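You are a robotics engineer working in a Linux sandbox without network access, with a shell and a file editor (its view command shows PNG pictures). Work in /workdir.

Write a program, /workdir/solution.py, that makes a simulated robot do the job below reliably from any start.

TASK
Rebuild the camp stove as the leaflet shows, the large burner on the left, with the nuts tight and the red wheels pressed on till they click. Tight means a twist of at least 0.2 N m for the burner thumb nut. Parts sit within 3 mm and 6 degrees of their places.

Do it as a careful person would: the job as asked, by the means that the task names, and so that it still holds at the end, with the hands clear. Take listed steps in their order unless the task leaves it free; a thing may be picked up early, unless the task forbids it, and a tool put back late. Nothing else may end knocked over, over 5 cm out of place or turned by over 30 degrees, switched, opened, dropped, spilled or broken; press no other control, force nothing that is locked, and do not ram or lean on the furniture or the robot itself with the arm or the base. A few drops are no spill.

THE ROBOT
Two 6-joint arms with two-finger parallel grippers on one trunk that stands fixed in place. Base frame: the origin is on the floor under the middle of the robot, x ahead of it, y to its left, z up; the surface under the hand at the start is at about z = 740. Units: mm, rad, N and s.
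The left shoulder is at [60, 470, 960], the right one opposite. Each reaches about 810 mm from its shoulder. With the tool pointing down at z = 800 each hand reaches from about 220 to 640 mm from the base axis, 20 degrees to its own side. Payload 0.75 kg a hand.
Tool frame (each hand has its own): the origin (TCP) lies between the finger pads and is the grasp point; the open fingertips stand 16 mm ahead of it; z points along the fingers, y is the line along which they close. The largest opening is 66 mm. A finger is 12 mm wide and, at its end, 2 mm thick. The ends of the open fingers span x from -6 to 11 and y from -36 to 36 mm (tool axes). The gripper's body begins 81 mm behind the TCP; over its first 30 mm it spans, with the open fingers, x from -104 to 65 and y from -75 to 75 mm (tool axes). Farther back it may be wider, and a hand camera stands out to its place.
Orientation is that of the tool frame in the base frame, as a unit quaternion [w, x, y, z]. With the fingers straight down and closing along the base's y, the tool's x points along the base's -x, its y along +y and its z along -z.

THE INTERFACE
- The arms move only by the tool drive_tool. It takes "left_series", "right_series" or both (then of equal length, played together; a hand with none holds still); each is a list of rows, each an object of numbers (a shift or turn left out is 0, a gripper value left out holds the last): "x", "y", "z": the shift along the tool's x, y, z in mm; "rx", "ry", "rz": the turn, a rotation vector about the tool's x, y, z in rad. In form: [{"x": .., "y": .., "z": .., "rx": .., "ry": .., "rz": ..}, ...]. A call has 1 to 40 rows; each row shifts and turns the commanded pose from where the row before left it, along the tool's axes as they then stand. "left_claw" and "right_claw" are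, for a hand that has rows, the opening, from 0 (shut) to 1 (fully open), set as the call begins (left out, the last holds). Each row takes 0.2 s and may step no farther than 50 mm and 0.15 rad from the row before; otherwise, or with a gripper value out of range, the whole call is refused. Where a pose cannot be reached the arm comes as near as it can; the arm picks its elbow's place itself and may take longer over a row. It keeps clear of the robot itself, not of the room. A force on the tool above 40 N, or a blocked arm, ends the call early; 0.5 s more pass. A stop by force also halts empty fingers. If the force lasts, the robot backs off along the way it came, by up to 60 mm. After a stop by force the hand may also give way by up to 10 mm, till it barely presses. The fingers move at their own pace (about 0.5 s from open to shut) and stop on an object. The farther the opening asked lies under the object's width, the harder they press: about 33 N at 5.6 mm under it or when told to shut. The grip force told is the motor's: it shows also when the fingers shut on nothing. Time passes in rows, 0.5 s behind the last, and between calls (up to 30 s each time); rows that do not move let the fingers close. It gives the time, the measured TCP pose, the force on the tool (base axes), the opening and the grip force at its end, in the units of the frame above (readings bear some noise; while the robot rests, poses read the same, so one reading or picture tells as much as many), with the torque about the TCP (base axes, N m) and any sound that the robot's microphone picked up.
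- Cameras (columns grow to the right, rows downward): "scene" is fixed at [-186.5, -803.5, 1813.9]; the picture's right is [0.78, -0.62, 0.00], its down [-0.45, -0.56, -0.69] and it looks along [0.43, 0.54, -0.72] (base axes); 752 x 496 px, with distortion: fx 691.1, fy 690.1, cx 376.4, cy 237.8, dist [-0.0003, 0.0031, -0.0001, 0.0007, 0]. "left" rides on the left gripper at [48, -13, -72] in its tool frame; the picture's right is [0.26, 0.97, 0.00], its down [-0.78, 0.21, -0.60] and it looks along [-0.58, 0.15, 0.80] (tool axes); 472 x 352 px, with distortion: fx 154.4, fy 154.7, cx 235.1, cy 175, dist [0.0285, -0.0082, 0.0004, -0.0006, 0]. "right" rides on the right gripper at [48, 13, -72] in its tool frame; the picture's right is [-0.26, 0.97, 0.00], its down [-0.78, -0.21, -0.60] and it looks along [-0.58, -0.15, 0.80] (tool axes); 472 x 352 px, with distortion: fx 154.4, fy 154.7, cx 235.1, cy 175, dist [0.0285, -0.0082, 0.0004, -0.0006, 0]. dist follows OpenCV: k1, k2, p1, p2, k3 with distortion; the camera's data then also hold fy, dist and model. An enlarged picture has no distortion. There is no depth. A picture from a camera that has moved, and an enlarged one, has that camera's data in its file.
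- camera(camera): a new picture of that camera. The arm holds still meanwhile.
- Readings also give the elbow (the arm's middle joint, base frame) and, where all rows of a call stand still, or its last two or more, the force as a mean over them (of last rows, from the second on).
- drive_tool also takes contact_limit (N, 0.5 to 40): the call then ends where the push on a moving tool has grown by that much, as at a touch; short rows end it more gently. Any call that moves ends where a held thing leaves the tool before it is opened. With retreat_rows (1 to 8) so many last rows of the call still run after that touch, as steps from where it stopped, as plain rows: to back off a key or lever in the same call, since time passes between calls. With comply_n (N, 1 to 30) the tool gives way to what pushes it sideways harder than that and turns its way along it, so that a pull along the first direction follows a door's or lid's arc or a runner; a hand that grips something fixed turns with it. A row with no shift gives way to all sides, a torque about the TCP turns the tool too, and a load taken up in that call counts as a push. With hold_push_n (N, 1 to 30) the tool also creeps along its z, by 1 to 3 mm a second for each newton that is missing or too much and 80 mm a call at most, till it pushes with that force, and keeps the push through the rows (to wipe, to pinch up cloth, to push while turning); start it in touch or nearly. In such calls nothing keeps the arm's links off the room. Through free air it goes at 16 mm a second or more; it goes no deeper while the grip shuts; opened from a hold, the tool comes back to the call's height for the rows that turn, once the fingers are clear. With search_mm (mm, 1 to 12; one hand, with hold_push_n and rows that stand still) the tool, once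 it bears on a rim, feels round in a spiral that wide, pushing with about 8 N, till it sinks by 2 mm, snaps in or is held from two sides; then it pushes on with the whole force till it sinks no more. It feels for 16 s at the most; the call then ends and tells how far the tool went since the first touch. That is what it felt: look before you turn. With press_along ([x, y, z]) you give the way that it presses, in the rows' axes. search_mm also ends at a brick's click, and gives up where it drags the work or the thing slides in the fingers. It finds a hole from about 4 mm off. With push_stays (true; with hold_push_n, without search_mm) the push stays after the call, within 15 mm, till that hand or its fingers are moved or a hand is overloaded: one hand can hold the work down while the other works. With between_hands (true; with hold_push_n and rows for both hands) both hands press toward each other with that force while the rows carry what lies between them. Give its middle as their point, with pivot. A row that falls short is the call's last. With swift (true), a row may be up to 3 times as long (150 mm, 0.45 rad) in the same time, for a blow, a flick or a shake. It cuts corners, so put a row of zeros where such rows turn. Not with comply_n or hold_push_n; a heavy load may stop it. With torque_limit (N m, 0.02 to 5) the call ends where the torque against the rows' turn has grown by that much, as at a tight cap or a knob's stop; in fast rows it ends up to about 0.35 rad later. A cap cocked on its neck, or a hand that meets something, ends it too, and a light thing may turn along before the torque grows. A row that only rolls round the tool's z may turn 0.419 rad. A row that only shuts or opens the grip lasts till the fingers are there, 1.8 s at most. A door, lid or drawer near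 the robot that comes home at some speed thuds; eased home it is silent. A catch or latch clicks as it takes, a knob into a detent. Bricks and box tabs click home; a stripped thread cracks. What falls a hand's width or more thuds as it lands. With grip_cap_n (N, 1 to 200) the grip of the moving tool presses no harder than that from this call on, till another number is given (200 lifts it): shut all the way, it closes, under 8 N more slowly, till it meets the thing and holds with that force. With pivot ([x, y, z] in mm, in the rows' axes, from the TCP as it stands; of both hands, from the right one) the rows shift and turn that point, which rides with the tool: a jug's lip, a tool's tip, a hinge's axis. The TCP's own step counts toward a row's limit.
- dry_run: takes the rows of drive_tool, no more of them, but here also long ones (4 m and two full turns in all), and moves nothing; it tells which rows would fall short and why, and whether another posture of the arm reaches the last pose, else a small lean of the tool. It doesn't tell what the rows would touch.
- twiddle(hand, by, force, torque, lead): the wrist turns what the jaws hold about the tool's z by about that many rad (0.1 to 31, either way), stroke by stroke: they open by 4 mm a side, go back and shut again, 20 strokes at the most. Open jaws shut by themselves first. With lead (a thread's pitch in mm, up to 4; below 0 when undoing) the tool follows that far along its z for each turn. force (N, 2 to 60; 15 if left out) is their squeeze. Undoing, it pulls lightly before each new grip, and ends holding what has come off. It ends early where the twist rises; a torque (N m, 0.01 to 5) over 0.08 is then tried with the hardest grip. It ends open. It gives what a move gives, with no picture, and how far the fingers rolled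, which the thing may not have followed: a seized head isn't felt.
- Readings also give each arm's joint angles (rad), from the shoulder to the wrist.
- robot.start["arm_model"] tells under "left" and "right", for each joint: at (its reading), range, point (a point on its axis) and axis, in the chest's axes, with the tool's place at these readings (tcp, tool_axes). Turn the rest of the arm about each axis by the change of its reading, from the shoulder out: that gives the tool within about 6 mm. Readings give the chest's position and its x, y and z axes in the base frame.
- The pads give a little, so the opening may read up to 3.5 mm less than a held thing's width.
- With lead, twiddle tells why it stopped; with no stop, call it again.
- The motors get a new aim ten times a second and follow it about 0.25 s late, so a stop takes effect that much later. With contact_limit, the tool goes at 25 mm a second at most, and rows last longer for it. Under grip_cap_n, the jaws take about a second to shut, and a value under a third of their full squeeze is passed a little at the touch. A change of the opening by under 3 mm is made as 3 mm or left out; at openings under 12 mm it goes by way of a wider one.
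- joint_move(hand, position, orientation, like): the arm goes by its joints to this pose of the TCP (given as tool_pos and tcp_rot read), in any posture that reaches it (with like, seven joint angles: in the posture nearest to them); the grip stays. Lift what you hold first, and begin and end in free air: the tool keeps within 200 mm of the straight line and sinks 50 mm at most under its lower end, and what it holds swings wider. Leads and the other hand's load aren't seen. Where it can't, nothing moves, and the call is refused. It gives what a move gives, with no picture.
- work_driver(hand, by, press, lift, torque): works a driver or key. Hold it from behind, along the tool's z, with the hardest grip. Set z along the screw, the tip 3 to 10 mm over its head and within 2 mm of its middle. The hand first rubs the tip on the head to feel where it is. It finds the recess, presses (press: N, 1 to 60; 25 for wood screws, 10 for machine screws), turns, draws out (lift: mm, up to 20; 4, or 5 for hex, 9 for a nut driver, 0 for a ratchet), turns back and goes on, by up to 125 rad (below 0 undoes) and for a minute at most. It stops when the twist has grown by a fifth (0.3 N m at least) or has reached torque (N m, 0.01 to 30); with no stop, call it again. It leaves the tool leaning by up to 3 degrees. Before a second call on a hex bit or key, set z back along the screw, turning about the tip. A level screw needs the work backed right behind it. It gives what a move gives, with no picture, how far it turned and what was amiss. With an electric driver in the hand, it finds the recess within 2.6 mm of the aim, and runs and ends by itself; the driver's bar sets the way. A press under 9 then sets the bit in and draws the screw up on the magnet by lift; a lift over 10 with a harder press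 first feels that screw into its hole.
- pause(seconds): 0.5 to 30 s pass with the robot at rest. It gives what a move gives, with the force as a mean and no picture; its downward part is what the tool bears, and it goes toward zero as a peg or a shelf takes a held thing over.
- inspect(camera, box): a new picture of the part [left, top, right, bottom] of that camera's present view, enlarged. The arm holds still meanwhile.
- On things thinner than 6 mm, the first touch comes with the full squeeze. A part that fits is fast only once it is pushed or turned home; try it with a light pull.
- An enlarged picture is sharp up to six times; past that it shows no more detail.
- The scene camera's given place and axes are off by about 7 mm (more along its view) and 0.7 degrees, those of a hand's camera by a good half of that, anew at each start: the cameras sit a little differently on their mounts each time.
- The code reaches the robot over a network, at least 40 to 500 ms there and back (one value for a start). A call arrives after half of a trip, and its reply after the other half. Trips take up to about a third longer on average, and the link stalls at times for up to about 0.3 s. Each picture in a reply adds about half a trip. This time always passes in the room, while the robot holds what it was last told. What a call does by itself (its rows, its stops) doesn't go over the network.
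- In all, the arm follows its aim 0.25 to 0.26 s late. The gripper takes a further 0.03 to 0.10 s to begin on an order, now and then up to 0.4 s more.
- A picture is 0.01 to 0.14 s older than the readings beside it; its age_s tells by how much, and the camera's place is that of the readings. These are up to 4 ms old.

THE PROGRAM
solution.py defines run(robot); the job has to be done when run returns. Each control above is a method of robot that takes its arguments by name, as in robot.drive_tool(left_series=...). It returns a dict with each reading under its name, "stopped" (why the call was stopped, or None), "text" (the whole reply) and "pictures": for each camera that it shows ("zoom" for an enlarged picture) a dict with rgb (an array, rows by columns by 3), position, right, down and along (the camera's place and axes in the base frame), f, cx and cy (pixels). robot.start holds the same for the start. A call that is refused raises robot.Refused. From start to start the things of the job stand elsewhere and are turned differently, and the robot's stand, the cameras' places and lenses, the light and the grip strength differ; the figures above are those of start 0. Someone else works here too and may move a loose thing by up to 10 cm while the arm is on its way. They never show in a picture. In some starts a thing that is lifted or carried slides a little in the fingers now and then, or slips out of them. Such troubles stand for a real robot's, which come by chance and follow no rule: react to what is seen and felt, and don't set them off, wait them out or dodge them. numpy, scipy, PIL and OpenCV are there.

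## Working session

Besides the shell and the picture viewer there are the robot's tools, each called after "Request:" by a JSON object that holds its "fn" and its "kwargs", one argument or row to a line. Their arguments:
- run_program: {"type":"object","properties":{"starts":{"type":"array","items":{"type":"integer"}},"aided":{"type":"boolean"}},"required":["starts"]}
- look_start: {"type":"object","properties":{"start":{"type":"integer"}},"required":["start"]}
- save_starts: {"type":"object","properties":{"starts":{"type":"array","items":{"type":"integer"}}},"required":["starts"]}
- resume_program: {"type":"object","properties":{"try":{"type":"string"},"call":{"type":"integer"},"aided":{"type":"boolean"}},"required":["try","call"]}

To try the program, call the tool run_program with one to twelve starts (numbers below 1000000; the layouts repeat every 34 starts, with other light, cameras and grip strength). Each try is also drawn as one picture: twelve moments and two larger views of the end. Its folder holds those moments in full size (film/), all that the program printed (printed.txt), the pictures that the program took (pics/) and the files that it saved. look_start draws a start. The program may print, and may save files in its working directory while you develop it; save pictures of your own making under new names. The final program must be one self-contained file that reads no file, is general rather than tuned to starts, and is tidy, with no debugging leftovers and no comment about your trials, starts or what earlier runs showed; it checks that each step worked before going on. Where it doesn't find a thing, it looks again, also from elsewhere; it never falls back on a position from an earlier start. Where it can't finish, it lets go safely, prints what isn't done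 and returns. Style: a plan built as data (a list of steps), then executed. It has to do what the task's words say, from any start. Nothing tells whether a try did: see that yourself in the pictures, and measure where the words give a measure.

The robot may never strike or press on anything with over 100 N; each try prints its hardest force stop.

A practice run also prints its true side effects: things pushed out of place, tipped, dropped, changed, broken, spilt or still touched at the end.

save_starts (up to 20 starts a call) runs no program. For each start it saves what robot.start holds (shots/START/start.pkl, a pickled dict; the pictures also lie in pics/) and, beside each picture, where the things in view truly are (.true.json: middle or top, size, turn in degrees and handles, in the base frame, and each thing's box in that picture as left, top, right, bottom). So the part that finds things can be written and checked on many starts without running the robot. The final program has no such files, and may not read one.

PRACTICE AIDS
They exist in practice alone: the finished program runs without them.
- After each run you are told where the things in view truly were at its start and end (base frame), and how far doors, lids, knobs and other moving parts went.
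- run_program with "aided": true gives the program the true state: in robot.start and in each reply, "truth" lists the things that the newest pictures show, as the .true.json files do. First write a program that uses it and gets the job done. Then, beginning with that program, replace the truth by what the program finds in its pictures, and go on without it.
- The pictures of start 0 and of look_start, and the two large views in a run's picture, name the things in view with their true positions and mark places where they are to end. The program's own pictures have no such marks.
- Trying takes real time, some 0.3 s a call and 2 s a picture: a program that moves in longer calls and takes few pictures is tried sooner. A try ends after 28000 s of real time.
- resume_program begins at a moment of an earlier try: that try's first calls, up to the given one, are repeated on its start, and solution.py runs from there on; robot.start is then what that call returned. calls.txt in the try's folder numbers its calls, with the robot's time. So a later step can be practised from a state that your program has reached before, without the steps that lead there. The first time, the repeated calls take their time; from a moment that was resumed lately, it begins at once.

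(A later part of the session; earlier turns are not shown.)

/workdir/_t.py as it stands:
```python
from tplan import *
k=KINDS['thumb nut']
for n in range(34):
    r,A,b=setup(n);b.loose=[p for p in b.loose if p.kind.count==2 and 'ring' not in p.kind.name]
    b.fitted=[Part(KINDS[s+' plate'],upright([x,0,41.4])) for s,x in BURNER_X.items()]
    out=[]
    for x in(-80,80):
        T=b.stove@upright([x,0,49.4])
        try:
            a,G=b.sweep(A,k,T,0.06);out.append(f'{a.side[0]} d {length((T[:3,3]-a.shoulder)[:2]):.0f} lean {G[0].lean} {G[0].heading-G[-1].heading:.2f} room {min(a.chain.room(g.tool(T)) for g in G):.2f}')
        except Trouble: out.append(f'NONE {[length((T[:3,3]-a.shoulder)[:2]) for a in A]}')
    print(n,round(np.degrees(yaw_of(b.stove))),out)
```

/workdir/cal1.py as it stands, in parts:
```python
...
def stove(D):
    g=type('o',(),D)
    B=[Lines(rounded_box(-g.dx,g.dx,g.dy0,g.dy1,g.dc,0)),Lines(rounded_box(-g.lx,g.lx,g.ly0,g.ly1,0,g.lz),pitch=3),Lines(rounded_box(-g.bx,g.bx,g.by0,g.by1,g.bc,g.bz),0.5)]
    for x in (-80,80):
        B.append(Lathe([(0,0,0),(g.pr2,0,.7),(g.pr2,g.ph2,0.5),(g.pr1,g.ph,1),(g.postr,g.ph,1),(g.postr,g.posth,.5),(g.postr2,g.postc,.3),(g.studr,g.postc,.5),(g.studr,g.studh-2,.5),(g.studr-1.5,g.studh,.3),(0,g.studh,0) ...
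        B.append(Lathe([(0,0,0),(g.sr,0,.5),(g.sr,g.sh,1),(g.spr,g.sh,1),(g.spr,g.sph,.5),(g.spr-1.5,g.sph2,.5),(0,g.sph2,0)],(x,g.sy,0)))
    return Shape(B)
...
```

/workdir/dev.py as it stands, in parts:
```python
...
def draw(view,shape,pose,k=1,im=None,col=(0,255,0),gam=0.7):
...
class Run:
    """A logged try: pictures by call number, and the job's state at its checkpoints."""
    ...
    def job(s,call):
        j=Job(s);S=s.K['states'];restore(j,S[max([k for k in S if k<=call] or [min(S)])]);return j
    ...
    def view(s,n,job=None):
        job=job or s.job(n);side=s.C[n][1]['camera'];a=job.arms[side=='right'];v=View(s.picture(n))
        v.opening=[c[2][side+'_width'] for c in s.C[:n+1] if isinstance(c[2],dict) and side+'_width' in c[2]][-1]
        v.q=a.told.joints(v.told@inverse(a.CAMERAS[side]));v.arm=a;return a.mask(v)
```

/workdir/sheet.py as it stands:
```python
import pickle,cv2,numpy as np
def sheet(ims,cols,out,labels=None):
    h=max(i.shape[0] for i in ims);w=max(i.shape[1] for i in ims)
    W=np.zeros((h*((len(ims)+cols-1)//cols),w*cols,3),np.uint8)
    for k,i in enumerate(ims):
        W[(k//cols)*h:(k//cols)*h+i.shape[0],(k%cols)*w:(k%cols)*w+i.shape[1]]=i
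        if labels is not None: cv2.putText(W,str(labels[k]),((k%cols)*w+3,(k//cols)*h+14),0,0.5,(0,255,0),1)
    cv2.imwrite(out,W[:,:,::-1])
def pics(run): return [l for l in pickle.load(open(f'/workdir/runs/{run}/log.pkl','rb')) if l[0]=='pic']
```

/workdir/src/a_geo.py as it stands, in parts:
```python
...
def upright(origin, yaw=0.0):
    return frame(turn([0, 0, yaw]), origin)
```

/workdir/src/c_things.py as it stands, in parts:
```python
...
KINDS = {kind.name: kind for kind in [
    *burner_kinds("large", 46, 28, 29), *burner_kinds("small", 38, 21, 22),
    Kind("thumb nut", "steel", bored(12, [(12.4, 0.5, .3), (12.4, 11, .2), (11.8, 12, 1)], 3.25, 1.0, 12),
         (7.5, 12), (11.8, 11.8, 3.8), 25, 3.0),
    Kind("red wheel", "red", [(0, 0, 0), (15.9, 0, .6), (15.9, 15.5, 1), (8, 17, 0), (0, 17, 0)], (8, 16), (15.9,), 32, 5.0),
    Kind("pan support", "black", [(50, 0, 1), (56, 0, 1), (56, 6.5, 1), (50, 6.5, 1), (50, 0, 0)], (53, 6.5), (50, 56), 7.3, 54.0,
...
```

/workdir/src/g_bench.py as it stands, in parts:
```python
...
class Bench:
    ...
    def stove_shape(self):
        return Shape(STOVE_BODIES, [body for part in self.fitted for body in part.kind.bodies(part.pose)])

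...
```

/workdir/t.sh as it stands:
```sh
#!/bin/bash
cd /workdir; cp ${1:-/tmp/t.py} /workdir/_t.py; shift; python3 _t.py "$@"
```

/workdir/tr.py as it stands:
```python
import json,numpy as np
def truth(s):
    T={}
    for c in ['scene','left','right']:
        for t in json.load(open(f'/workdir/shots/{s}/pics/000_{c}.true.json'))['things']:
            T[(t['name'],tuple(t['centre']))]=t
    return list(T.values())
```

Request:
{"fn": "run_program", "kwargs": {
  "starts": [3,10,11]
}}

```text
start 3: the program ran to its end; ended at 1323 s after 730 calls; force stops 0; side effects: none; picture: runs/023_start3/film.png
truly, at the start (base frame, mm): stove body middle [465.0, -25.0, 792.0], turned -90.0 degrees; large burner dish middle [549.0, 209.0, 754.0], turned -177.0 degrees; large ribbed ring middle [401.0, 187.0, 752.0], turned -67.0 degrees; large plain ring middle [312.0, 183.0, 752.0], turned -22.0 degrees; large ribbed ring middle [425.0, 287.0, 752.0], turned -90.0 degrees; large burner plate middle [298.0, 89.0, 744.0], turned -120.0 degrees; pan support middle [620.0, 352.0, 779.0], turned -79.0 degrees; small burner dish middle [296.0, -10.0, 746.0], turned 96.0 degrees; small ribbed ring middle [377.0, -265.0, 752.0], turned 44.0 degrees; small plain ring middle [294.0, -129.0, 744.0], turned 81.0 degrees; small ribbed ring middle [502.0, -289.0, 752.0], turned 79.0 degrees; small burner plate middle [300.0, -198.0, 749.0], turned 38.0 degrees; pan support middle [590.0, -424.0, 780.0], turned 15.0 degrees; gas control wheel middle [372.0, 430.0, 748.0], turned 135.0 degrees; burner thumb nut middle [461.0, -424.0, 754.0], turned -26.0 degrees; gas control wheel middle [312.0, -492.0, 748.0], turned 129.0 degrees
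truly, at the end (base frame, mm): stove body middle [462.0, -25.0, 792.0], turned -90.0 degrees; large burner dish middle [478.0, 55.0, 799.0], turned 165.0 degrees; large ribbed ring middle [477.0, 54.0, 809.0], turned -52.0 degrees; large plain ring middle [478.0, 55.0, 817.0], turned -78.0 degrees; large ribbed ring middle [477.0, 54.0, 825.0], turned -164.0 degrees; large burner plate middle [478.0, 55.0, 833.0], turned -129.0 degrees; pan support middle [478.0, 56.0, 821.0], turned -90.0 degrees; small burner dish middle [477.0, -105.0, 799.0], turned 54.0 degrees; small ribbed ring middle [476.0, -105.0, 809.0], turned 43.0 degrees; small plain ring middle [476.0, -105.0, 817.0], turned -23.0 degrees; small ribbed ring middle [477.0, -105.0, 825.0], turned 82.0 degrees; small burner plate middle [476.0, -105.0, 833.0], turned -35.0 degrees; pan support middle [477.0, -105.0, 821.0], turned 90.0 degrees; burner thumb nut middle [478.0, 55.0, 843.0], turned 18.0 degrees; gas control wheel middle [388.0, 55.0, 800.0], turned -9.0 degrees; burner thumb nut middle [476.0, -105.0, 843.0], turned -18.0 degrees
e look red wheel 0.76 [375.67 431.79 747.54] [-0.1   0.7  -1.95] 0.19
[667 1220s]   down [ 0.59 -0.49  0.87] [ 2.3 -1.8  3.7]
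[668 1222s]   gripped 30.40 32 [0.74 0.1  0.68]
[672 1231s]   in hand 0.68 74 [-0.76  0.51  1.01  0.52 -0.15 -0.06] 30.40
[673 1231s]   local stove 0.78 173 [ 0.15  0.07  0.12 -0.02  0.05  0.04]
[675 1234s]   lowered [ 0.64 -0.81  2.09] [ 3.6 -2.1  3.5] 30.40
[676 1234s]   in hand 0.67 74 [ 0.11 -0.03 -0.16 -0.19 -0.06 -0.04] 30.40
[676 1234s]   arrived [ 0.69 -0.91  1.94]
[680 1240s]   local stove 0.71 157 [ 0.19 -0.17  0.75  0.13  0.01  0.02]
[680 1240s]   on seat red wheel 0.73 [ 0.59  0.66 -0.84 -1.02 -0.24 -0.  ]
[682 1243s]   local stove 0.78 136 [0.03 0.09 0.32 0.09 0.2  0.04]
[685 1248s]   down [-0.4  -0.99  0.73] [ 2.2 -0.6  3.7]
[686 1249s]   pressed [-0.53 -0.68  0.94] [ 0.  -0.3  6.9]
[687 1250s]   HEARD snap
[687 1250s]   pressed [-0.83 -0.28 -0.07] [ 4.1 -7.3 13.7]
[688 1252s]   pressed [-0.9  -0.2  -0.18] [ 1.9 -1.1 15.7]
[691 1255s]   local stove 0.71 147 [0.3  0.13 0.47 0.06 0.22 0.04]
[691 1255s]   on seat red wheel 0.73 [ 0.43  0.52 -2.48 -0.62 -0.82  0.1 ]
[691 1255s] checkpoint 16
[691 1255s] STEP press a red wheel on for the small burner
[691 1255s]    transfer cost 1.44
[691 1255s] fetch red wheel right Grasp 0.30 [ 316.09 -490.5   748.58] direct
[694 1266s]   close look red wheel 0.78 [ 316.36 -489.97  747.63] [ 0.28  0.53 -0.95] 0.50
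[698 1272s]   down [-0.67 -0.08 -0.9 ] [-0.4  0.3  4.5]
[699 1274s]   gripped 30.40 32 [ 0.32 -0.45 -0.81]
[703 1283s]   in hand 0.77 71 [ 0.29 -0.33 -0.24 -0.48 -0.41  0.  ] 30.40
[704 1283s]   local stove 0.79 245 [-0.23 -0.8   0.62  0.2   0.28  0.07]
[706 1287s]   lowered [1.32 0.51 1.13] [2.6 3.1 3.3] 30.40
[707 1287s]   in hand 0.77 72 [-0.15 -0.11  0.13 -0.32  0.05  0.  ] 30.40
[707 1287s]   arrived [1.29 0.33 1.26]
[711 1292s]   local stove 0.82 165 [-0.28 -0.25  0.21  0.06  0.1  -0.01]
[711 1292s]   on seat red wheel 0.78 [-0.61  0.66 -0.48 -0.38 -0.02 -0.04]
[713 1296s]   local stove 0.84 136 [-0.38 -0.29  0.14 -0.03  0.02 -0.  ]
[716 1301s]   down [-0.19  0.54  0.6 ] [0.7 1.1 3.2]
[717 1302s]   pressed [-0.69  0.12  0.31] [1.9 1.2 9.8]
[718 1303s]   HEARD snap
[718 1303s]   pressed [-0.88  0.05 -0.79] [ 3.3  3.7 14.7]
[719 1304s]   pressed [-0.82 -0.04 -0.8 ] [ 2.5  2.1 14. ]
[722 1308s]   local stove 0.82 144 [-0.26 -0.28  0.06 -0.04  0.04  0.  ]
[722 1308s]   on seat red wheel 0.73 [-0.12  0.48 -1.17  1.86  0.42  0.13]
[722 1308s] checkpoint 17
The stove is rebuilt.

start 10: the program ran to its end; ended at 1197 s after 619 calls; force stops 0; side effects: none; picture: runs/023_start10/film.png
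truly, at the start (base frame, mm): stove body middle [548.0, 14.0, 792.0], turned 171.0 degrees; large burner dish middle [588.0, 213.0, 754.0], turned -90.0 degrees; large ribbed ring middle [426.0, 194.0, 752.0], turned -171.0 degrees; large plain ring middle [385.0, 287.0, 752.0], turned -90.0 degrees; large ribbed ring middle [475.0, 287.0, 752.0], turned -90.0 degrees; large burner plate middle [343.0, 192.0, 752.0], turned -164.0 degrees; pan support middle [560.0, 418.0, 780.0], turned -7.0 degrees; small burner dish middle [606.0, -190.0, 752.0], turned 139.0 degrees; small ribbed ring middle [499.0, -203.0, 752.0], turned 7.0 degrees; small plain ring middle [308.0, -455.0, 744.0], turned -145.0 degrees; small ribbed ring middle [505.0, -308.0, 752.0], turned -120.0 degrees; small burner plate middle [384.0, -211.0, 752.0], turned 125.0 degrees; pan support middle [690.0, -320.0, 779.0], turned 114.0 degrees; burner thumb nut middle [465.0, 403.0, 754.0], turned 96.0 degrees; gas control wheel middle [354.0, 381.0, 756.0], turned 56.0 degrees; burner thumb nut middle [519.0, -480.0, 746.0], turned -178.0 degrees
truly, at the end (base frame, mm): stove body middle [548.0, 14.0, 792.0], turned 171.0 degrees; large burner dish middle [626.0, -13.0, 799.0], turned -53.0 degrees; large ribbed ring middle [625.0, -13.0, 809.0], turned -97.0 degrees; large plain ring middle [625.0, -12.0, 817.0], turned 175.0 degrees; large ribbed ring middle [625.0, -12.0, 825.0], turned 139.0 degrees; large burner plate middle [343.0, 192.0, 752.0], turned -164.0 degrees; pan support middle [560.0, 418.0, 780.0], turned -7.0 degrees; small burner dish middle [467.0, 11.0, 799.0], turned 122.0 degrees; small ribbed ring middle [467.0, 12.0, 809.0], turned 7.0 degrees; small plain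 ring middle [468.0, 12.0, 817.0], turned 161.0 degrees; small ribbed ring middle [505.0, -308.0, 752.0], turned -120.0 degrees; small burner plate middle [384.0, -211.0, 752.0], turned 125.0 degrees; pan support middle [690.0, -320.0, 779.0], turned 114.0 degrees; burner thumb nut middle [519.0, -480.0, 746.0], turned -178.0 degrees; gas control wheel middle [407.0, -408.0, 756.0], turned -89.0 degrees; small burner board middle [518.0, -325.0, 744.0], turned -89.0 degrees
te [351.42 184.16 751.37] 15.99 0.66
[540 1045s]   part pan support [576.24 402.17 781.56] 7.33 0.59
[540 1045s]   part thumb nut [ 504.22 -492.91  746.32] 3.06 0.73
[540 1045s]   part red wheel [369.61 372.69 757.75] 2.28 0.69
[540 1045s]   part red wheel [ 394.85 -417.58  757.09] 0.57 0.69
[540 1045s]   part small ribbed ring [ 496.01 -321.27  752.47] 0.91 0.63
[540 1045s]   part thumb nut [481.59 390.73 755.7 ] 4.02 0.62
[540 1045s] TROUBLE
fit the large ribbed ring as layer 4: no large ribbed ring is to be seen
[545 1064s]   refound stove 0.72 853 [ 0.03  0.19  0.42  0.02  0.04 -0.04]
[547 1068s]   local stove 0.66 39 [ 0.34 -0.42  1.17  0.04  0.1   0.03]
[547 1068s]   on seat large ribbed ring 0.00 [0. 0. 0. 0. 0. 0.]
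[578 1118s]   part pan support [ 680.96 -339.47  778.79] 6.31 0.66
[578 1118s]   part thumb nut [482.02 390.35 755.15] 8.60 0.77
[578 1118s]   part small ribbed ring [ 496.22 -321.35  751.77] 1.04 0.72
[578 1118s]   part large plate [351.2  184.09 751.54] 16.01 0.66
[578 1118s]   part small plate [ 378.64 -220.01  751.56] 0.84 0.69
[578 1118s]   part thumb nut [ 504.02 -493.37  746.74] 2.61 0.75
[578 1118s]   part pan support [576.23 402.03 781.58] 7.30 0.59
[578 1118s]   part red wheel [369.31 372.52 757.34] 1.87 0.71
[578 1118s]   part red wheel [ 394.5  -416.84  758.43] 2.70 0.67
[614 1181s]   part pan support [ 680.72 -339.09  779.54] 6.30 0.67
[614 1181s]   part small plate [ 378.56 -220.12  751.91] 0.33 0.71
[614 1181s]   part large plate [351.2  184.09 751.54] 16.01 0.66
[614 1181s]   part thumb nut [ 504.02 -493.16  746.8 ] 1.12 0.75
[614 1181s]   part pan support [576.23 402.03 781.58] 7.30 0.59
[614 1181s]   part red wheel [369.38 372.59 757.53] 1.35 0.69
[614 1181s]   part red wheel [ 394.8  -417.54  757.24] 0.63 0.67
[614 1181s]   part small ribbed ring [ 496.24 -321.22  752.17] 0.96 0.62
[614 1181s]   part thumb nut [481.62 390.56 755.23] 4.00 0.62
[614 1181s] TROUBLE
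fit the large ribbed ring as layer 4: no large ribbed ring is to be seen
not done: fit the large ribbed ring as layer 4
not done: fit the small ribbed ring as layer 4
not done: fit the large plate as layer 5
not done: fit the small plate as layer 5
not done: screw the thumb nut tight on the large burner
not done: screw the thumb nut tight on the small burner
not done: set a pan support round the large burner
not done: set a pan support round the small burner
not done: press a red wheel on for the large burner
not done: press a red wheel on for the small burner

start 11: the program ran to its end; ended at 229 s after 141 calls; force stops 0; side effects: none; picture: runs/023_start11/film.png
truly, at the start (base frame, mm): stove body middle [515.0, 25.0, 792.0], turned -90.0 degrees; large burner dish middle [529.0, 448.0, 754.0], turned -14.0 degrees; large ribbed ring middle [552.0, 262.0, 752.0], turned -97.0 degrees; large plain ring middle [392.0, 256.0, 752.0], turned 62.0 degrees; large ribbed ring middle [475.0, 337.0, 752.0], turned -90.0 degrees; large burner plate middle [385.0, 483.0, 748.0], turned 81.0 degrees; pan support middle [681.0, 416.0, 778.0], turned -81.0 degrees; small burner dish middle [683.0, -101.0, 746.0], turned 157.0 degrees; small ribbed ring middle [522.0, -179.0, 752.0], turned -62.0 degrees; small plain ring middle [316.0, -314.0, 744.0], turned -89.0 degrees; small ribbed ring middle [445.0, -343.0, 752.0], turned -156.0 degrees; small burner plate middle [546.0, -461.0, 744.0], turned 55.0 degrees; pan support middle [686.0, -342.0, 778.0], turned -61.0 degrees; burner thumb nut middle [391.0, 418.0, 754.0], turned -105.0 degrees; gas control wheel middle [317.0, 417.0, 748.0], turned 42.0 degrees; burner thumb nut middle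 [527.0, -357.0, 754.0], turned -54.0 degrees
truly, at the end (base frame, mm): stove body middle [515.0, 25.0, 792.0], turned -90.0 degrees; large burner dish middle [529.0, 106.0, 799.0], turned -50.0 degrees; large ribbed ring middle [552.0, 262.0, 752.0], turned -97.0 degrees; large plain ring middle [392.0, 256.0, 752.0], turned 62.0 degrees; large ribbed ring middle [475.0, 337.0, 752.0], turned -90.0 degrees; large burner plate middle [385.0, 483.0, 748.0], turned 81.0 degrees; pan support middle [681.0, 416.0, 778.0], turned -81.0 degrees; small burner dish middle [683.0, -101.0, 746.0], turned 157.0 degrees; small ribbed ring middle [522.0, -179.0, 752.0], turned -62.0 degrees; small plain ring middle [316.0, -314.0, 744.0], turned -89.0 degrees; small ribbed ring middle [445.0, -343.0, 752.0], turned -156.0 degrees; small burner plate middle [546.0, -461.0, 744.0], turned 55.0 degrees; pan support middle [686.0, -342.0, 778.0], turned -61.0 degrees; burner thumb nut middle [391.0, 418.0, 754.0], turned -105.0 degrees; gas control wheel middle [317.0, 417.0, 748.0], turned 42.0 degrees; burner thumb nut middle [527.0, -357.0, 754.0], turned -54.0 degrees
]   lowered [ 0.86 -1.13  3.55] [ 3.9 -2.9  2.5] 32.60
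[94 167s]   lowered [ 0.86 -1.13  3.05] [ 2.1 -2.9  3.2] 32.60
[95 167s]   in hand 0.51 247 [-1.63 -0.33  1.36 -2.16  1.59 -0.01] 32.60
[95 167s]   arrived [-0.58 -0.27  4.4 ]
[98 171s]   in hand 0.47 249 [ 1.73  0.34 -1.39  1.95 -1.68 -0.  ] 32.60
[99 171s]   local stove 0.79 278 [ 0.21  0.06  0.21  0.09 -0.03  0.  ]
[102 178s]   lowered [ 0.82 -0.56  2.64] [ 2.6 -2.8  3.2] 32.60
[103 179s]   lowered [ 0.92 -0.76  2.14] [0.  0.9 2.1] 32.60
[104 179s]   in hand 0.44 248 [-1.34  0.26  0.94  0.42  0.41  0.01] 32.60
[104 179s]   arrived [0.09 0.33 3.07]
[108 184s]   local stove 0.85 172 [ 0.24  0.31  0.4  -0.06  0.04  0.05]
[108 184s]   on seat large dish 0.56 [-0.6  -0.79 -0.52 -1.2  -0.55 -0.01]
[108 184s] checkpoint 2
[108 184s] STEP fit the small dish as layer 1
[108 184s] TROUBLE
fit the small dish as layer 1: no hand can bring the small dish to its place
[115 193s]   refound stove 0.74 1260 [ 0.11 -0.26 -0.03 -0.29  0.24 -0.07]
[115 193s] TROUBLE
fit the small dish as layer 1: no hand can bring the small dish to its place
[120 199s]   refound stove 0.74 1252 [-0.25  0.11  0.2  -0.28  0.21  0.02]
[120 199s] TROUBLE
fit the small dish as layer 1: no hand can bring the small dish to its place
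[125 205s]   refound stove 0.74 1254 [ 0.11  0.05 -0.1  -0.29  0.22  0.  ]
[125 205s] TROUBLE
fit the small dish as layer 1: no hand can bring the small dish to its place
[130 211s]   refound stove 0.75 1229 [ 0.17 -0.2   0.12 -0.3   0.21 -0.02]
[130 211s] TROUBLE
fit the small dish as layer 1: no hand can bring the small dish to its place
[135 216s]   refound stove 0.75 1225 [ 0.05 -0.12 -0.05 -0.23  0.2  -0.  ]
[135 216s] TROUBLE
fit the small dish as layer 1: no hand can bring the small dish to its place
not done: fit the small dish as layer 1
not done: fit the large ribbed ring as layer 2
not done: fit the small ribbed ring as layer 2
not done: fit the large plain ring as layer 3
not done: fit the small plain ring as layer 3
not done: fit the large ribbed ring as layer 4
not done: fit the small ribbed ring as layer 4
not done: fit the large plate as layer 5
not done: fit the small plate as layer 5
not done: screw the thumb nut tight on the large burner
not done: screw the thumb nut tight on the small burner
not done: set a pan support round the large burner
not done: set a pan support round the small burner
not done: press a red wheel on for the large burner
not done: press a red wheel on for the small burner
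```

```bash
cd /workdir; ls -la --time-style=full-iso runs/023*/log.pkl; grep -v "local stove\|  down\|in hand\|sighting" runs/023_start3/printed.txt | cut -c1-200 | sed -n '20,400p' | awk 'NR<30 || /stroke|grip |tight|nut|TROUBLE|support/' | head -150
```

```text
-rw-r--r-- 1 agent agent 1996915 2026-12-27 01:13:48.933793056 +0000 runs/023_start10/log.pkl
-rw-r--r-- 1 agent agent  515470 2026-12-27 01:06:55.837773308 +0000 runs/023_start11/log.pkl
-rw-r--r-- 1 agent agent 3813795 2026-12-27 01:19:51.541810391 +0000 runs/023_start3/log.pkl
[69 123s]   part large ribbed ring [404.46 188.83 752.8 ] 1.69 0.70
[69 123s]   part large ribbed ring [428.4  288.84 752.67] 1.23 0.65
[69 123s] checkpoint 1
[69 123s] STEP fit the large dish as layer 1
[69 123s]    transfer cost 1.95
[69 123s] fetch large dish left Grasp 0.15 [552.21 210.55 754.26] direct
[71 136s]   close look large dish 0.75 [552.8  210.94 754.51] [0.59 0.39 0.24] 1.38
[75 142s]   gripped 33.10 33.20 [ 0.07 -0.69  0.03]
[82 153s]   lowered [ 1.38 -1.41  0.7 ] [ 0.5 -1.4  6.2] 33.10
[83 153s]   arrived [ 1.2  -1.36  0.71]
[87 158s]   on seat large dish 0.62 [-0.32  0.42  0.25 -0.85  0.98  0.  ]
[87 158s] checkpoint 2
[87 158s] STEP fit the small dish as layer 1
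[87 158s]    transfer cost 1.92
[87 158s] fetch small dish right Grasp 0.00 [299.44  -8.23 746.16] direct
[90 171s]   close look small dish 0.74 [299.17  -7.78 746.82] [-0.27  0.45  0.66] 0.17
[92 174s]   close look small dish 0.77 [299.52  -7.9  746.78] [ 0.35 -0.12 -0.05] 0.26
[96 180s]   gripped 31.90 33.20 [ 0.11 -0.2   0.08]
[106 195s]   lowered [ 0.65 -0.15  1.46] [-0.9 -1.5  2.5] 31.90
[107 195s]   arrived [ 0.68 -0.37  1.04]
[111 200s]   on seat small dish 0.55 [ 0.15  0.38 -0.11 -1.   -1.22 -0.04]
[111 200s] checkpoint 3
[111 200s] STEP fit the large ribbed ring as layer 2
[111 200s]    transfer cost 0.56
[111 200s] fetch large ribbed ring left Grasp 0.15 [404.46 188.83 752.8 ] direct
[114 211s]   close look large ribbed ring 0.61 [404.52 189.44 753.33] [0.06 0.61 0.52] 0.54
[118 217s]   gripped 54.00 54 [0.73 1.12 0.07]
[126 230s]   lowered [ 0.29 -0.72  0.7 ] [ 2.1 -1.6  8.2] 54.00
[127 230s]   arrived [ 0.4  -0.8   0.72]
[282 500s] STEP screw the thumb nut tight on the large burner
[282 500s] fetch thumb nut left Grasp 0.15 [481.57 440.11 746.46] direct
[285 511s]   close look thumb nut 0.62 [481.57 440.34 747.08] [0.   0.22 0.61] 1.28
[301 534s]   on seat thumb nut 0.64 [-0.15 -0.07  6.53  0.16  0.89  0.1 ]
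[301 534s] tighten left 0.30 51
[303 538s]   on seat thumb nut 0.64 [-0.11  0.24  6.12  0.45  0.34 -0.11]
[307 545s]    grip 23.20 [-0.17 -0.5  -0.46] -0.05
[311 553s]    stroke 50 [ 0.65  0.09 -1.02] [-15.6  11.5  -2.1] [-11, -1, -2, -5]
[315 563s]    grip 23.60 [-0.22 -0.26  0.55] -0.03
[319 572s]    stroke 50 [ 0.52  0.08 -0.13] [-14.9  11.1  -1.5] [1, 1, -2, -2]
[322 579s]   on seat thumb nut 0.65 [ 0.17  0.17  5.24  0.4  -0.34  0.  ]
[324 582s]    grip 23.90 [ 0.64 -0.43 -1.03] -0.05
[328 590s]    stroke 50 [ 0.97 -0.14 -0.94] [-12.9   8.6  -1.9] [-4, 1, -2, -1]
[332 600s]    grip 23.60 [ 0.09 -1.28  2.64] -0.02
[336 608s]    stroke 50 [1.75 0.29 2.35] [-12.6  10.2   0.4] [-3, -1, -1, 6]
[339 616s]   on seat thumb nut 0.62 [-0.34  0.41  3.86  0.36 -0.02 -0.01]
[341 618s]    grip 23.60 [ 0.51 -1.58 -0.85] -0.03
[345 627s]    stroke 50 [ 1.65 -0.13 -0.93] [-12.5   8.7  -0.3] [-1, -2, -4, 2]
[349 637s]    grip 23.90 [ 0.14 -0.72  2.15] -0.07
[353 645s]    stroke 50 [ 0.77 -0.01  1.46] [-14.1   9.6  -0.4] [3, -2, 2, 4]
[356 652s]   on seat thumb nut 0.60 [-0.23  0.27  2.87  0.13 -0.23 -0.01]
[358 655s]    grip 23.90 [-0.07 -1.26  4.67] -0.04
[362 664s]    stroke 50 [ 1.74 -0.06  4.08] [-15.1  12.3   2.3] [-1, -6, 2, -1]
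[366 674s]    grip 23.20 [-0.04 -1.21  1.17] -0.09
[370 682s]    stroke 50 [1.45 0.33 0.99] [-13.2   8.6  -0.6] [-5, -5, 0, 8]
[373 689s]   on seat thumb nut 0.67 [-0.01  0.19  2.19  0.2  -0.33 -0.  ]
[375 692s]    grip 23.60 [-0.24 -1.42  0.38] -0.02
[379 700s]    stroke 50 [1.68 0.45 0.01] [-5.9  4.5  1.1] [-2, -2, 6, 6]
[383 710s]    grip 23.90 [ 0.49 -1.11  0.28] 0.01
[387 719s]    stroke 50 [ 1.31  0.04 -0.1 ] [-12.3   9.   -0.1] [-5, -1, 0, 8]
[390 726s]   on seat thumb nut 0.64 [-0.19  0.29  1.06  0.28 -0.35  0.  ]
[392 729s]    grip 23.60 [-0.65  0.17  0.6 ] -0.05
[396 737s]    stroke 50 [-0.32 -0.17  0.22] [-16.1  11.3   0.1] [-11, -4, 0, 8]
[400 747s]    grip 23.60 [-0.18  0.04  0.59] -0.01
[404 756s]    stroke 50 [-0.31 -0.18  0.02] [-14.6  10.5  -0.3] [2, 0, -6, -4]
[407 763s]   on seat thumb nut 0.65 [ 0.22 -0.23  0.62 -0.5  -0.16 -0.  ]
[409 766s]    grip 23.90 [ 0.27 -1.24 -1.45] -0.01
[420 781s]    stroke 50 [ 2.18  1.22 -1.24] [-10.4  10.3  -2.3] [1, 7, 25, 25, 35, 30, 38, 37, 28, 30, 19]
[424 791s]    grip 23.60 [ 0.08 -1.2   0.13] -0.06
[428 795s]    stroke 4 [ 0.28 -0.57  0.26] [ 13.4 -17.4  -3. ] [9, 25, 34, 38]
[430 798s] tight after 39.24
[433 801s]   on seat thumb nut 0.65 [ 0.25 -0.14  0.82 -0.07 -0.46  0.05]
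[433 801s] STEP screw the thumb nut tight on the small burner
[433 801s] fetch thumb nut right Grasp 0.00 [ 465.14 -422.42  754.23] direct
[436 812s]   close look thumb nut 0.68 [ 463.98 -420.91  754.77] [-1.16  1.5   0.54] 1.38
[453 836s]   on seat thumb nut 0.57 [ 0.03  0.14  6.38  0.13 -0.42 -0.02]
[453 836s] tighten right 0.00 51
[455 840s]   on seat thumb nut 0.58 [-0.83 -0.03  4.72 -0.63  1.98  0.02]
[459 846s]    grip 23.90 [-0.52  0.4  -1.09] -0.05
[463 854s]    stroke 50 [ 0.62 -0.33 -1.46] [ 8.6  8.3 -1.7] [-1, 2, 0, 2]
[467 864s]    grip 23.60 [-1.13  0.62 -1.31] -0.11
[471 872s]    stroke 50 [ 0.67 -1.28 -1.76] [14.7 11.9 -2.2] [4, 3, -1, 3]
[474 880s]   on seat thumb nut 0.72 [-0.05 -0.08  4.61 -0.24  0.26 -0.01]
[476 883s]    grip 23.60 [-0.96  0.05 -1.39] -0.03
[480 891s]    stroke 50 [ 0.04 -0.52 -1.84] [12.8 11.6 -1.9] [4, 2, 5, 2]
[484 901s]    grip 23.90 [-1.1  -0.57 -1.5 ] 0.00
[488 909s]    stroke 50 [-0.92 -0.61 -2.04] [-1.   0.1 -8.7] [-1, -1, 1, 0]
[491 916s]   on seat thumb nut 0.69 [-0.07 -0.19  3.67 -0.73  0.28 -0.02]
[493 919s]    grip 23.90 [-0.35  0.45  0.9 ] -0.04
[497 927s]    stroke 50 [ 0.6  -0.14  0.19] [10.4  9.7  0.1] [4, 1, 2, 4]
[501 938s]    grip 23.60 [-0.73  0.74 -1.59] -0.05
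[505 946s]    stroke 50 [ 0.44 -0.52 -2.31] [16.4 12.4 -2.9] [2, 0, -2, -2]
[508 953s]   on seat thumb nut 0.73 [-0.04 -0.09  2.79 -0.49  0.43 -0.01]
[510 956s]    grip 23.60 [-0.08  0.22 -1.76] 0.02
[514 964s]    stroke 50 [ 0.25 -0.02 -1.99] [12.  11.  -6.5] [5, -2, -1, -1]
[518 974s]    grip 23.90 [-0.2   0.26 -2.96] -0.00
[522 982s]    stroke 50 [ 0.39 -0.55 -3.1 ] [10.7  9.6 -3.9] [2, 1, 4, 4]
[525 990s]   on seat thumb nut 0.70 [-0.41 -0.18  1.61 -0.68  1.25  0.01]
[527 993s]    grip 23.90 [-0.59  0.13 -1.63] 0.00
[531 1001s]    stroke 50 [ 0.4  -0.68 -2.08] [14.2 11.5 -2.3] [6, 1, -2, 3]
[535 1011s]    grip 23.20 [ 0.31 -0.47  3.89] -0.05
[539 1019s]    stroke 50 [0.11 0.09 2.92] [12.2  9.   1.5] [-1, 4, 4, 2]
[542 1026s]   on seat thumb nut 0.72 [ 0.15  0.03  1.15 -0.02  0.08 -0.02]
[544 1029s]    grip 23.60 [-0.53  0.58 -2.15] -0.06
[548 1037s]    stroke 50 [ 0.75 -0.49 -2.58] [ 9.7  9.3 -3.8] [1, 2, 2, 3]
[552 1047s]    grip 23.90 [-0.83  0.67 -0.15] -0.00
[556 1055s]    stroke 50 [ 0.8  -0.86 -0.57] [ 9.6  8.7 -4.3] [5, 5, 3, 13]
[559 1063s]   on seat thumb nut 0.68 [-0.15 -0.11 -0.02 -0.5   0.7   0.07]
[561 1066s]    grip 23.60 [-0.34  0.3  -1.47] -0.03
[609 1112s]    stroke 48 [ 1.78 -2.25  0.39] [ 8.   3.3 -3.4] [-1, 10, 11, 9, 11, 15, 12, 14, 17, 13, 16, 14, 16, 17, 21, 23, 19, 21, 16, 17, 21, 19, 22, 25, 22, 26, 26, 30, 29, 30, 26, 30, 30, 30, 25
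[611 1120s] tight after 38.88
[614 1122s]   on seat thumb nut 0.70 [-0.53  0.1  -0.73 -0.11  1.23 -0.21]
[614 1122s] STEP set a pan support round the large burner
[614 1122s] fetch pan support left Grasp 0.00 [623.22 353.7  779.85] direct
[617 1135s]   close look pan support 0.70 [623.93 354.03 780.01] [0.7  0.33 0.16] 6.62
[636 1162s]   on seat pan support 0.59 [-0.11  1.01  0.34  0.06 -0.09  0.19]
[636 1162s] STEP set a pan support round the small burner
[636 1162s] fetch pan support right Grasp 0.00 [ 594.65 -422.45  779.38] direct
[639 1173s]   close look pan support 0.74 [ 594.1  -421.75  779.89] [-0.55  0.7   0.51] 6.65
[660 1202s]   on seat pan support 0.66 [0.   0.51 0.31 0.24 0.08 0.15]
```

```bash
cd /workdir; grep -v "sighting" runs/023_start10/printed.txt | cut -c1-180 | awk '/checkpoint 7/{f=1} f' | head -70
```

```text
[217 448s] checkpoint 7
[217 448s] STEP fit the large ribbed ring as layer 4
[217 448s]    transfer cost 5.62
[217 448s] fetch large ribbed ring left Grasp 0.90 [486.94 275.06 751.71] direct
[220 462s]   close look large ribbed ring 0.59 [486.95 273.95 752.55] [ 0.01 -1.11  0.84] 0.33
[225 471s]   down [ 1.73 -1.48  0.31] [-5.2  5.1  5.3]
[226 473s]   gripped 53.20 54 [ 3.03 -2.52  0.31]
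[230 483s]   in hand 0.70 150 [ 5.45  0.22  0.47  0.48 -0.75  0.  ] 53.20
[231 483s]   local stove 0.65 213 [-0.07  0.14 -0.42  0.15  0.33 -0.1 ]
[236 493s]   lowered [0.8  0.12 0.68] [ 1.5 -0.2  3.6] 53.20
[237 493s]   in hand 0.65 149 [-0.16  0.01  0.03  0.16 -0.    0.  ] 53.20
[237 493s]   arrived [0.72 0.26 0.71]
[241 498s]   local stove 0.60 112 [-4.14  0.33  0.49 -0.6   0.44  0.03]
[241 498s]   on seat large ribbed ring 0.46 [ 3.43 -0.72 -1.45  0.9   0.07 -0.01]
[241 498s] TROUBLE
fit the large ribbed ring as layer 4: the large ribbed ring is not on its seat
[249 519s]   refound stove 0.74 937 [ 4.09  0.19  0.11 -0.01  0.01 -0.06]
[251 523s]   local stove 0.73 66 [ 0.39 -0.45  0.95  0.03  0.13 -0.  ]
[251 523s]   on seat large ribbed ring 0.00 [0. 0. 0. 0. 0. 0.]
[282 573s]   part pan support [ 680.86 -339.3   778.87] 6.29 0.65
[282 573s]   part small plate [ 379.   -220.3   751.46] 1.12 0.70
[282 573s]   part small ribbed ring [ 496.18 -321.29  751.95] 1.03 0.70
[282 573s]   part large plate [351.49 184.13 751.63] 15.98 0.66
[282 573s]   part pan support [576.02 402.02 781.71] 7.35 0.59
[282 573s]   part red wheel [ 394.84 -417.37  757.73] 1.73 0.70
[282 573s]   part thumb nut [ 503.98 -493.18  747.  ] 3.20 0.72
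[282 573s]   part red wheel [369.64 372.41 757.62] 3.34 0.69
[282 573s]   part thumb nut [482.09 390.4  755.5 ] 9.65 0.63
[318 635s]   part pan support [ 680.7  -339.05  779.68] 6.33 0.67
[318 635s]   part small plate [ 378.7  -220.42  751.86] 0.45 0.71
[318 635s]   part large plate [351.49 184.13 751.63] 15.98 0.66
[318 635s]   part thumb nut [481.69 390.47 755.86] 6.12 0.74
[318 635s]   part pan support [576.02 402.02 781.71] 7.35 0.59
[318 635s]   part thumb nut [ 504.36 -492.96  746.47] 2.35 0.72
[318 635s]   part red wheel [369.68 372.43 757.9 ] 3.16 0.68
[318 635s]   part red wheel [ 395.27 -417.76  757.08] 0.51 0.66
[318 635s]   part small ribbed ring [ 496.22 -321.14  752.33] 0.87 0.59
[318 635s] TROUBLE
fit the large ribbed ring as layer 4: no large ribbed ring is to be seen
[323 654s]   refound stove 0.72 922 [ 0.19 -0.63  0.37 -0.02  0.03  0.  ]
[325 658s]   local stove 0.73 82 [ 0.13  0.19  1.04  0.    0.12 -0.01]
[325 658s]   on seat large ribbed ring 0.00 [0. 0. 0. 0. 0. 0.]
[356 708s]   part pan support [ 681.02 -339.36  778.72] 6.23 0.65
[356 708s]   part thumb nut [481.59 390.61 756.25] 7.42 0.78
[356 708s]   part small ribbed ring [ 496.33 -321.37  751.82] 1.28 0.70
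[356 708s]   part pan support [576.24 402.22 781.6 ] 7.29 0.60
[356 708s]   part large plate [351.45 184.03 751.1 ] 15.56 0.65
[356 708s]   part small plate [ 378.8  -220.17  751.19] 0.35 0.68
[356 708s]   part thumb nut [ 503.81 -493.33  746.87] 3.21 0.73
[356 708s]   part red wheel [ 394.64 -417.21  758.  ] 1.69 0.69
[356 708s]   part red wheel [369.25 372.72 757.51] 0.97 0.68
[392 771s]   part pan support [ 680.55 -339.05  779.66] 6.32 0.66
[392 771s]   part small plate [ 378.67 -220.42  752.01] 0.45 0.70
[392 771s]   part pan support [576.24 402.22 781.6 ] 7.29 0.60
[392 771s]   part large plate [351.45 184.03 751.1 ] 15.56 0.65
[392 771s]   part thumb nut [ 503.97 -493.11  746.94] 1.49 0.73
[392 771s]   part red wheel [369.48 372.59 757.72] 1.99 0.68
[392 771s]   part red wheel [ 394.96 -417.6   757.25] 0.32 0.67
[392 771s]   part thumb nut [481.42 390.77 755.53] 2.84 0.67
[392 771s]   part small ribbed ring [ 496.28 -321.15  752.3 ] 0.89 0.62
[392 771s] TROUBLE
fit the large ribbed ring as layer 4: no large ribbed ring is to be seen
[397 791s]   refound stove 0.73 899 [-0.31  0.09  0.49 -0.02  0.03 -0.  ]
[399 794s]   local stove 0.72 81 [ 0.3  -0.09  1.26  0.01  0.12  0.01]
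[399 794s]   on seat large ribbed ring 0.00 [0. 0. 0. 0. 0. 0.]
[430 844s]   part pan support [ 681.05 -339.26  778.93] 6.29 0.67
[430 844s]   part small ribbed ring [ 496.38 -321.29  751.49] 1.21 0.71
[430 844s]   part pan support [576.5  402.36 781.02] 7.28 0.60
[430 844s]   part large plate [351.48 183.96 751.49] 15.62 0.66
[430 844s]   part small plate [ 378.83 -220.25  751.14] 0.32 0.68
```

```bash
cd /workdir; cat > /tmp/t.py <<'E'
from dev import *
R=Run('023_start10');j=R.job(217);ims=[]
k=KINDS['large ribbed ring'];seat=upright([-80,0,33.4])
for n in (220,230,231,237,241,251):
    v=R.view(n,j);im=draw(v,j.bench.stove_shape(),j.bench.stove,1)
    im=draw(v,k.shape,j.bench.stove@seat,1,im,(255,0,0));ims.append(im);print(n,v.rgb.shape,v.f)
sheet(ims,3,'/tmp/a.png',[str(n) for n in (220,230,231,237,241,251)])
E
./t.sh
```

```text
220 (351, 472, 3) [487.9 487.9]
230 (351, 472, 3) [559. 559.]
231 (351, 472, 3) [313.3 313.3]
237 (351, 472, 3) [594.4 594.4]
241 (351, 472, 3) [363.8 363.8]
251 (351, 472, 3) [835.6 835.6]
```

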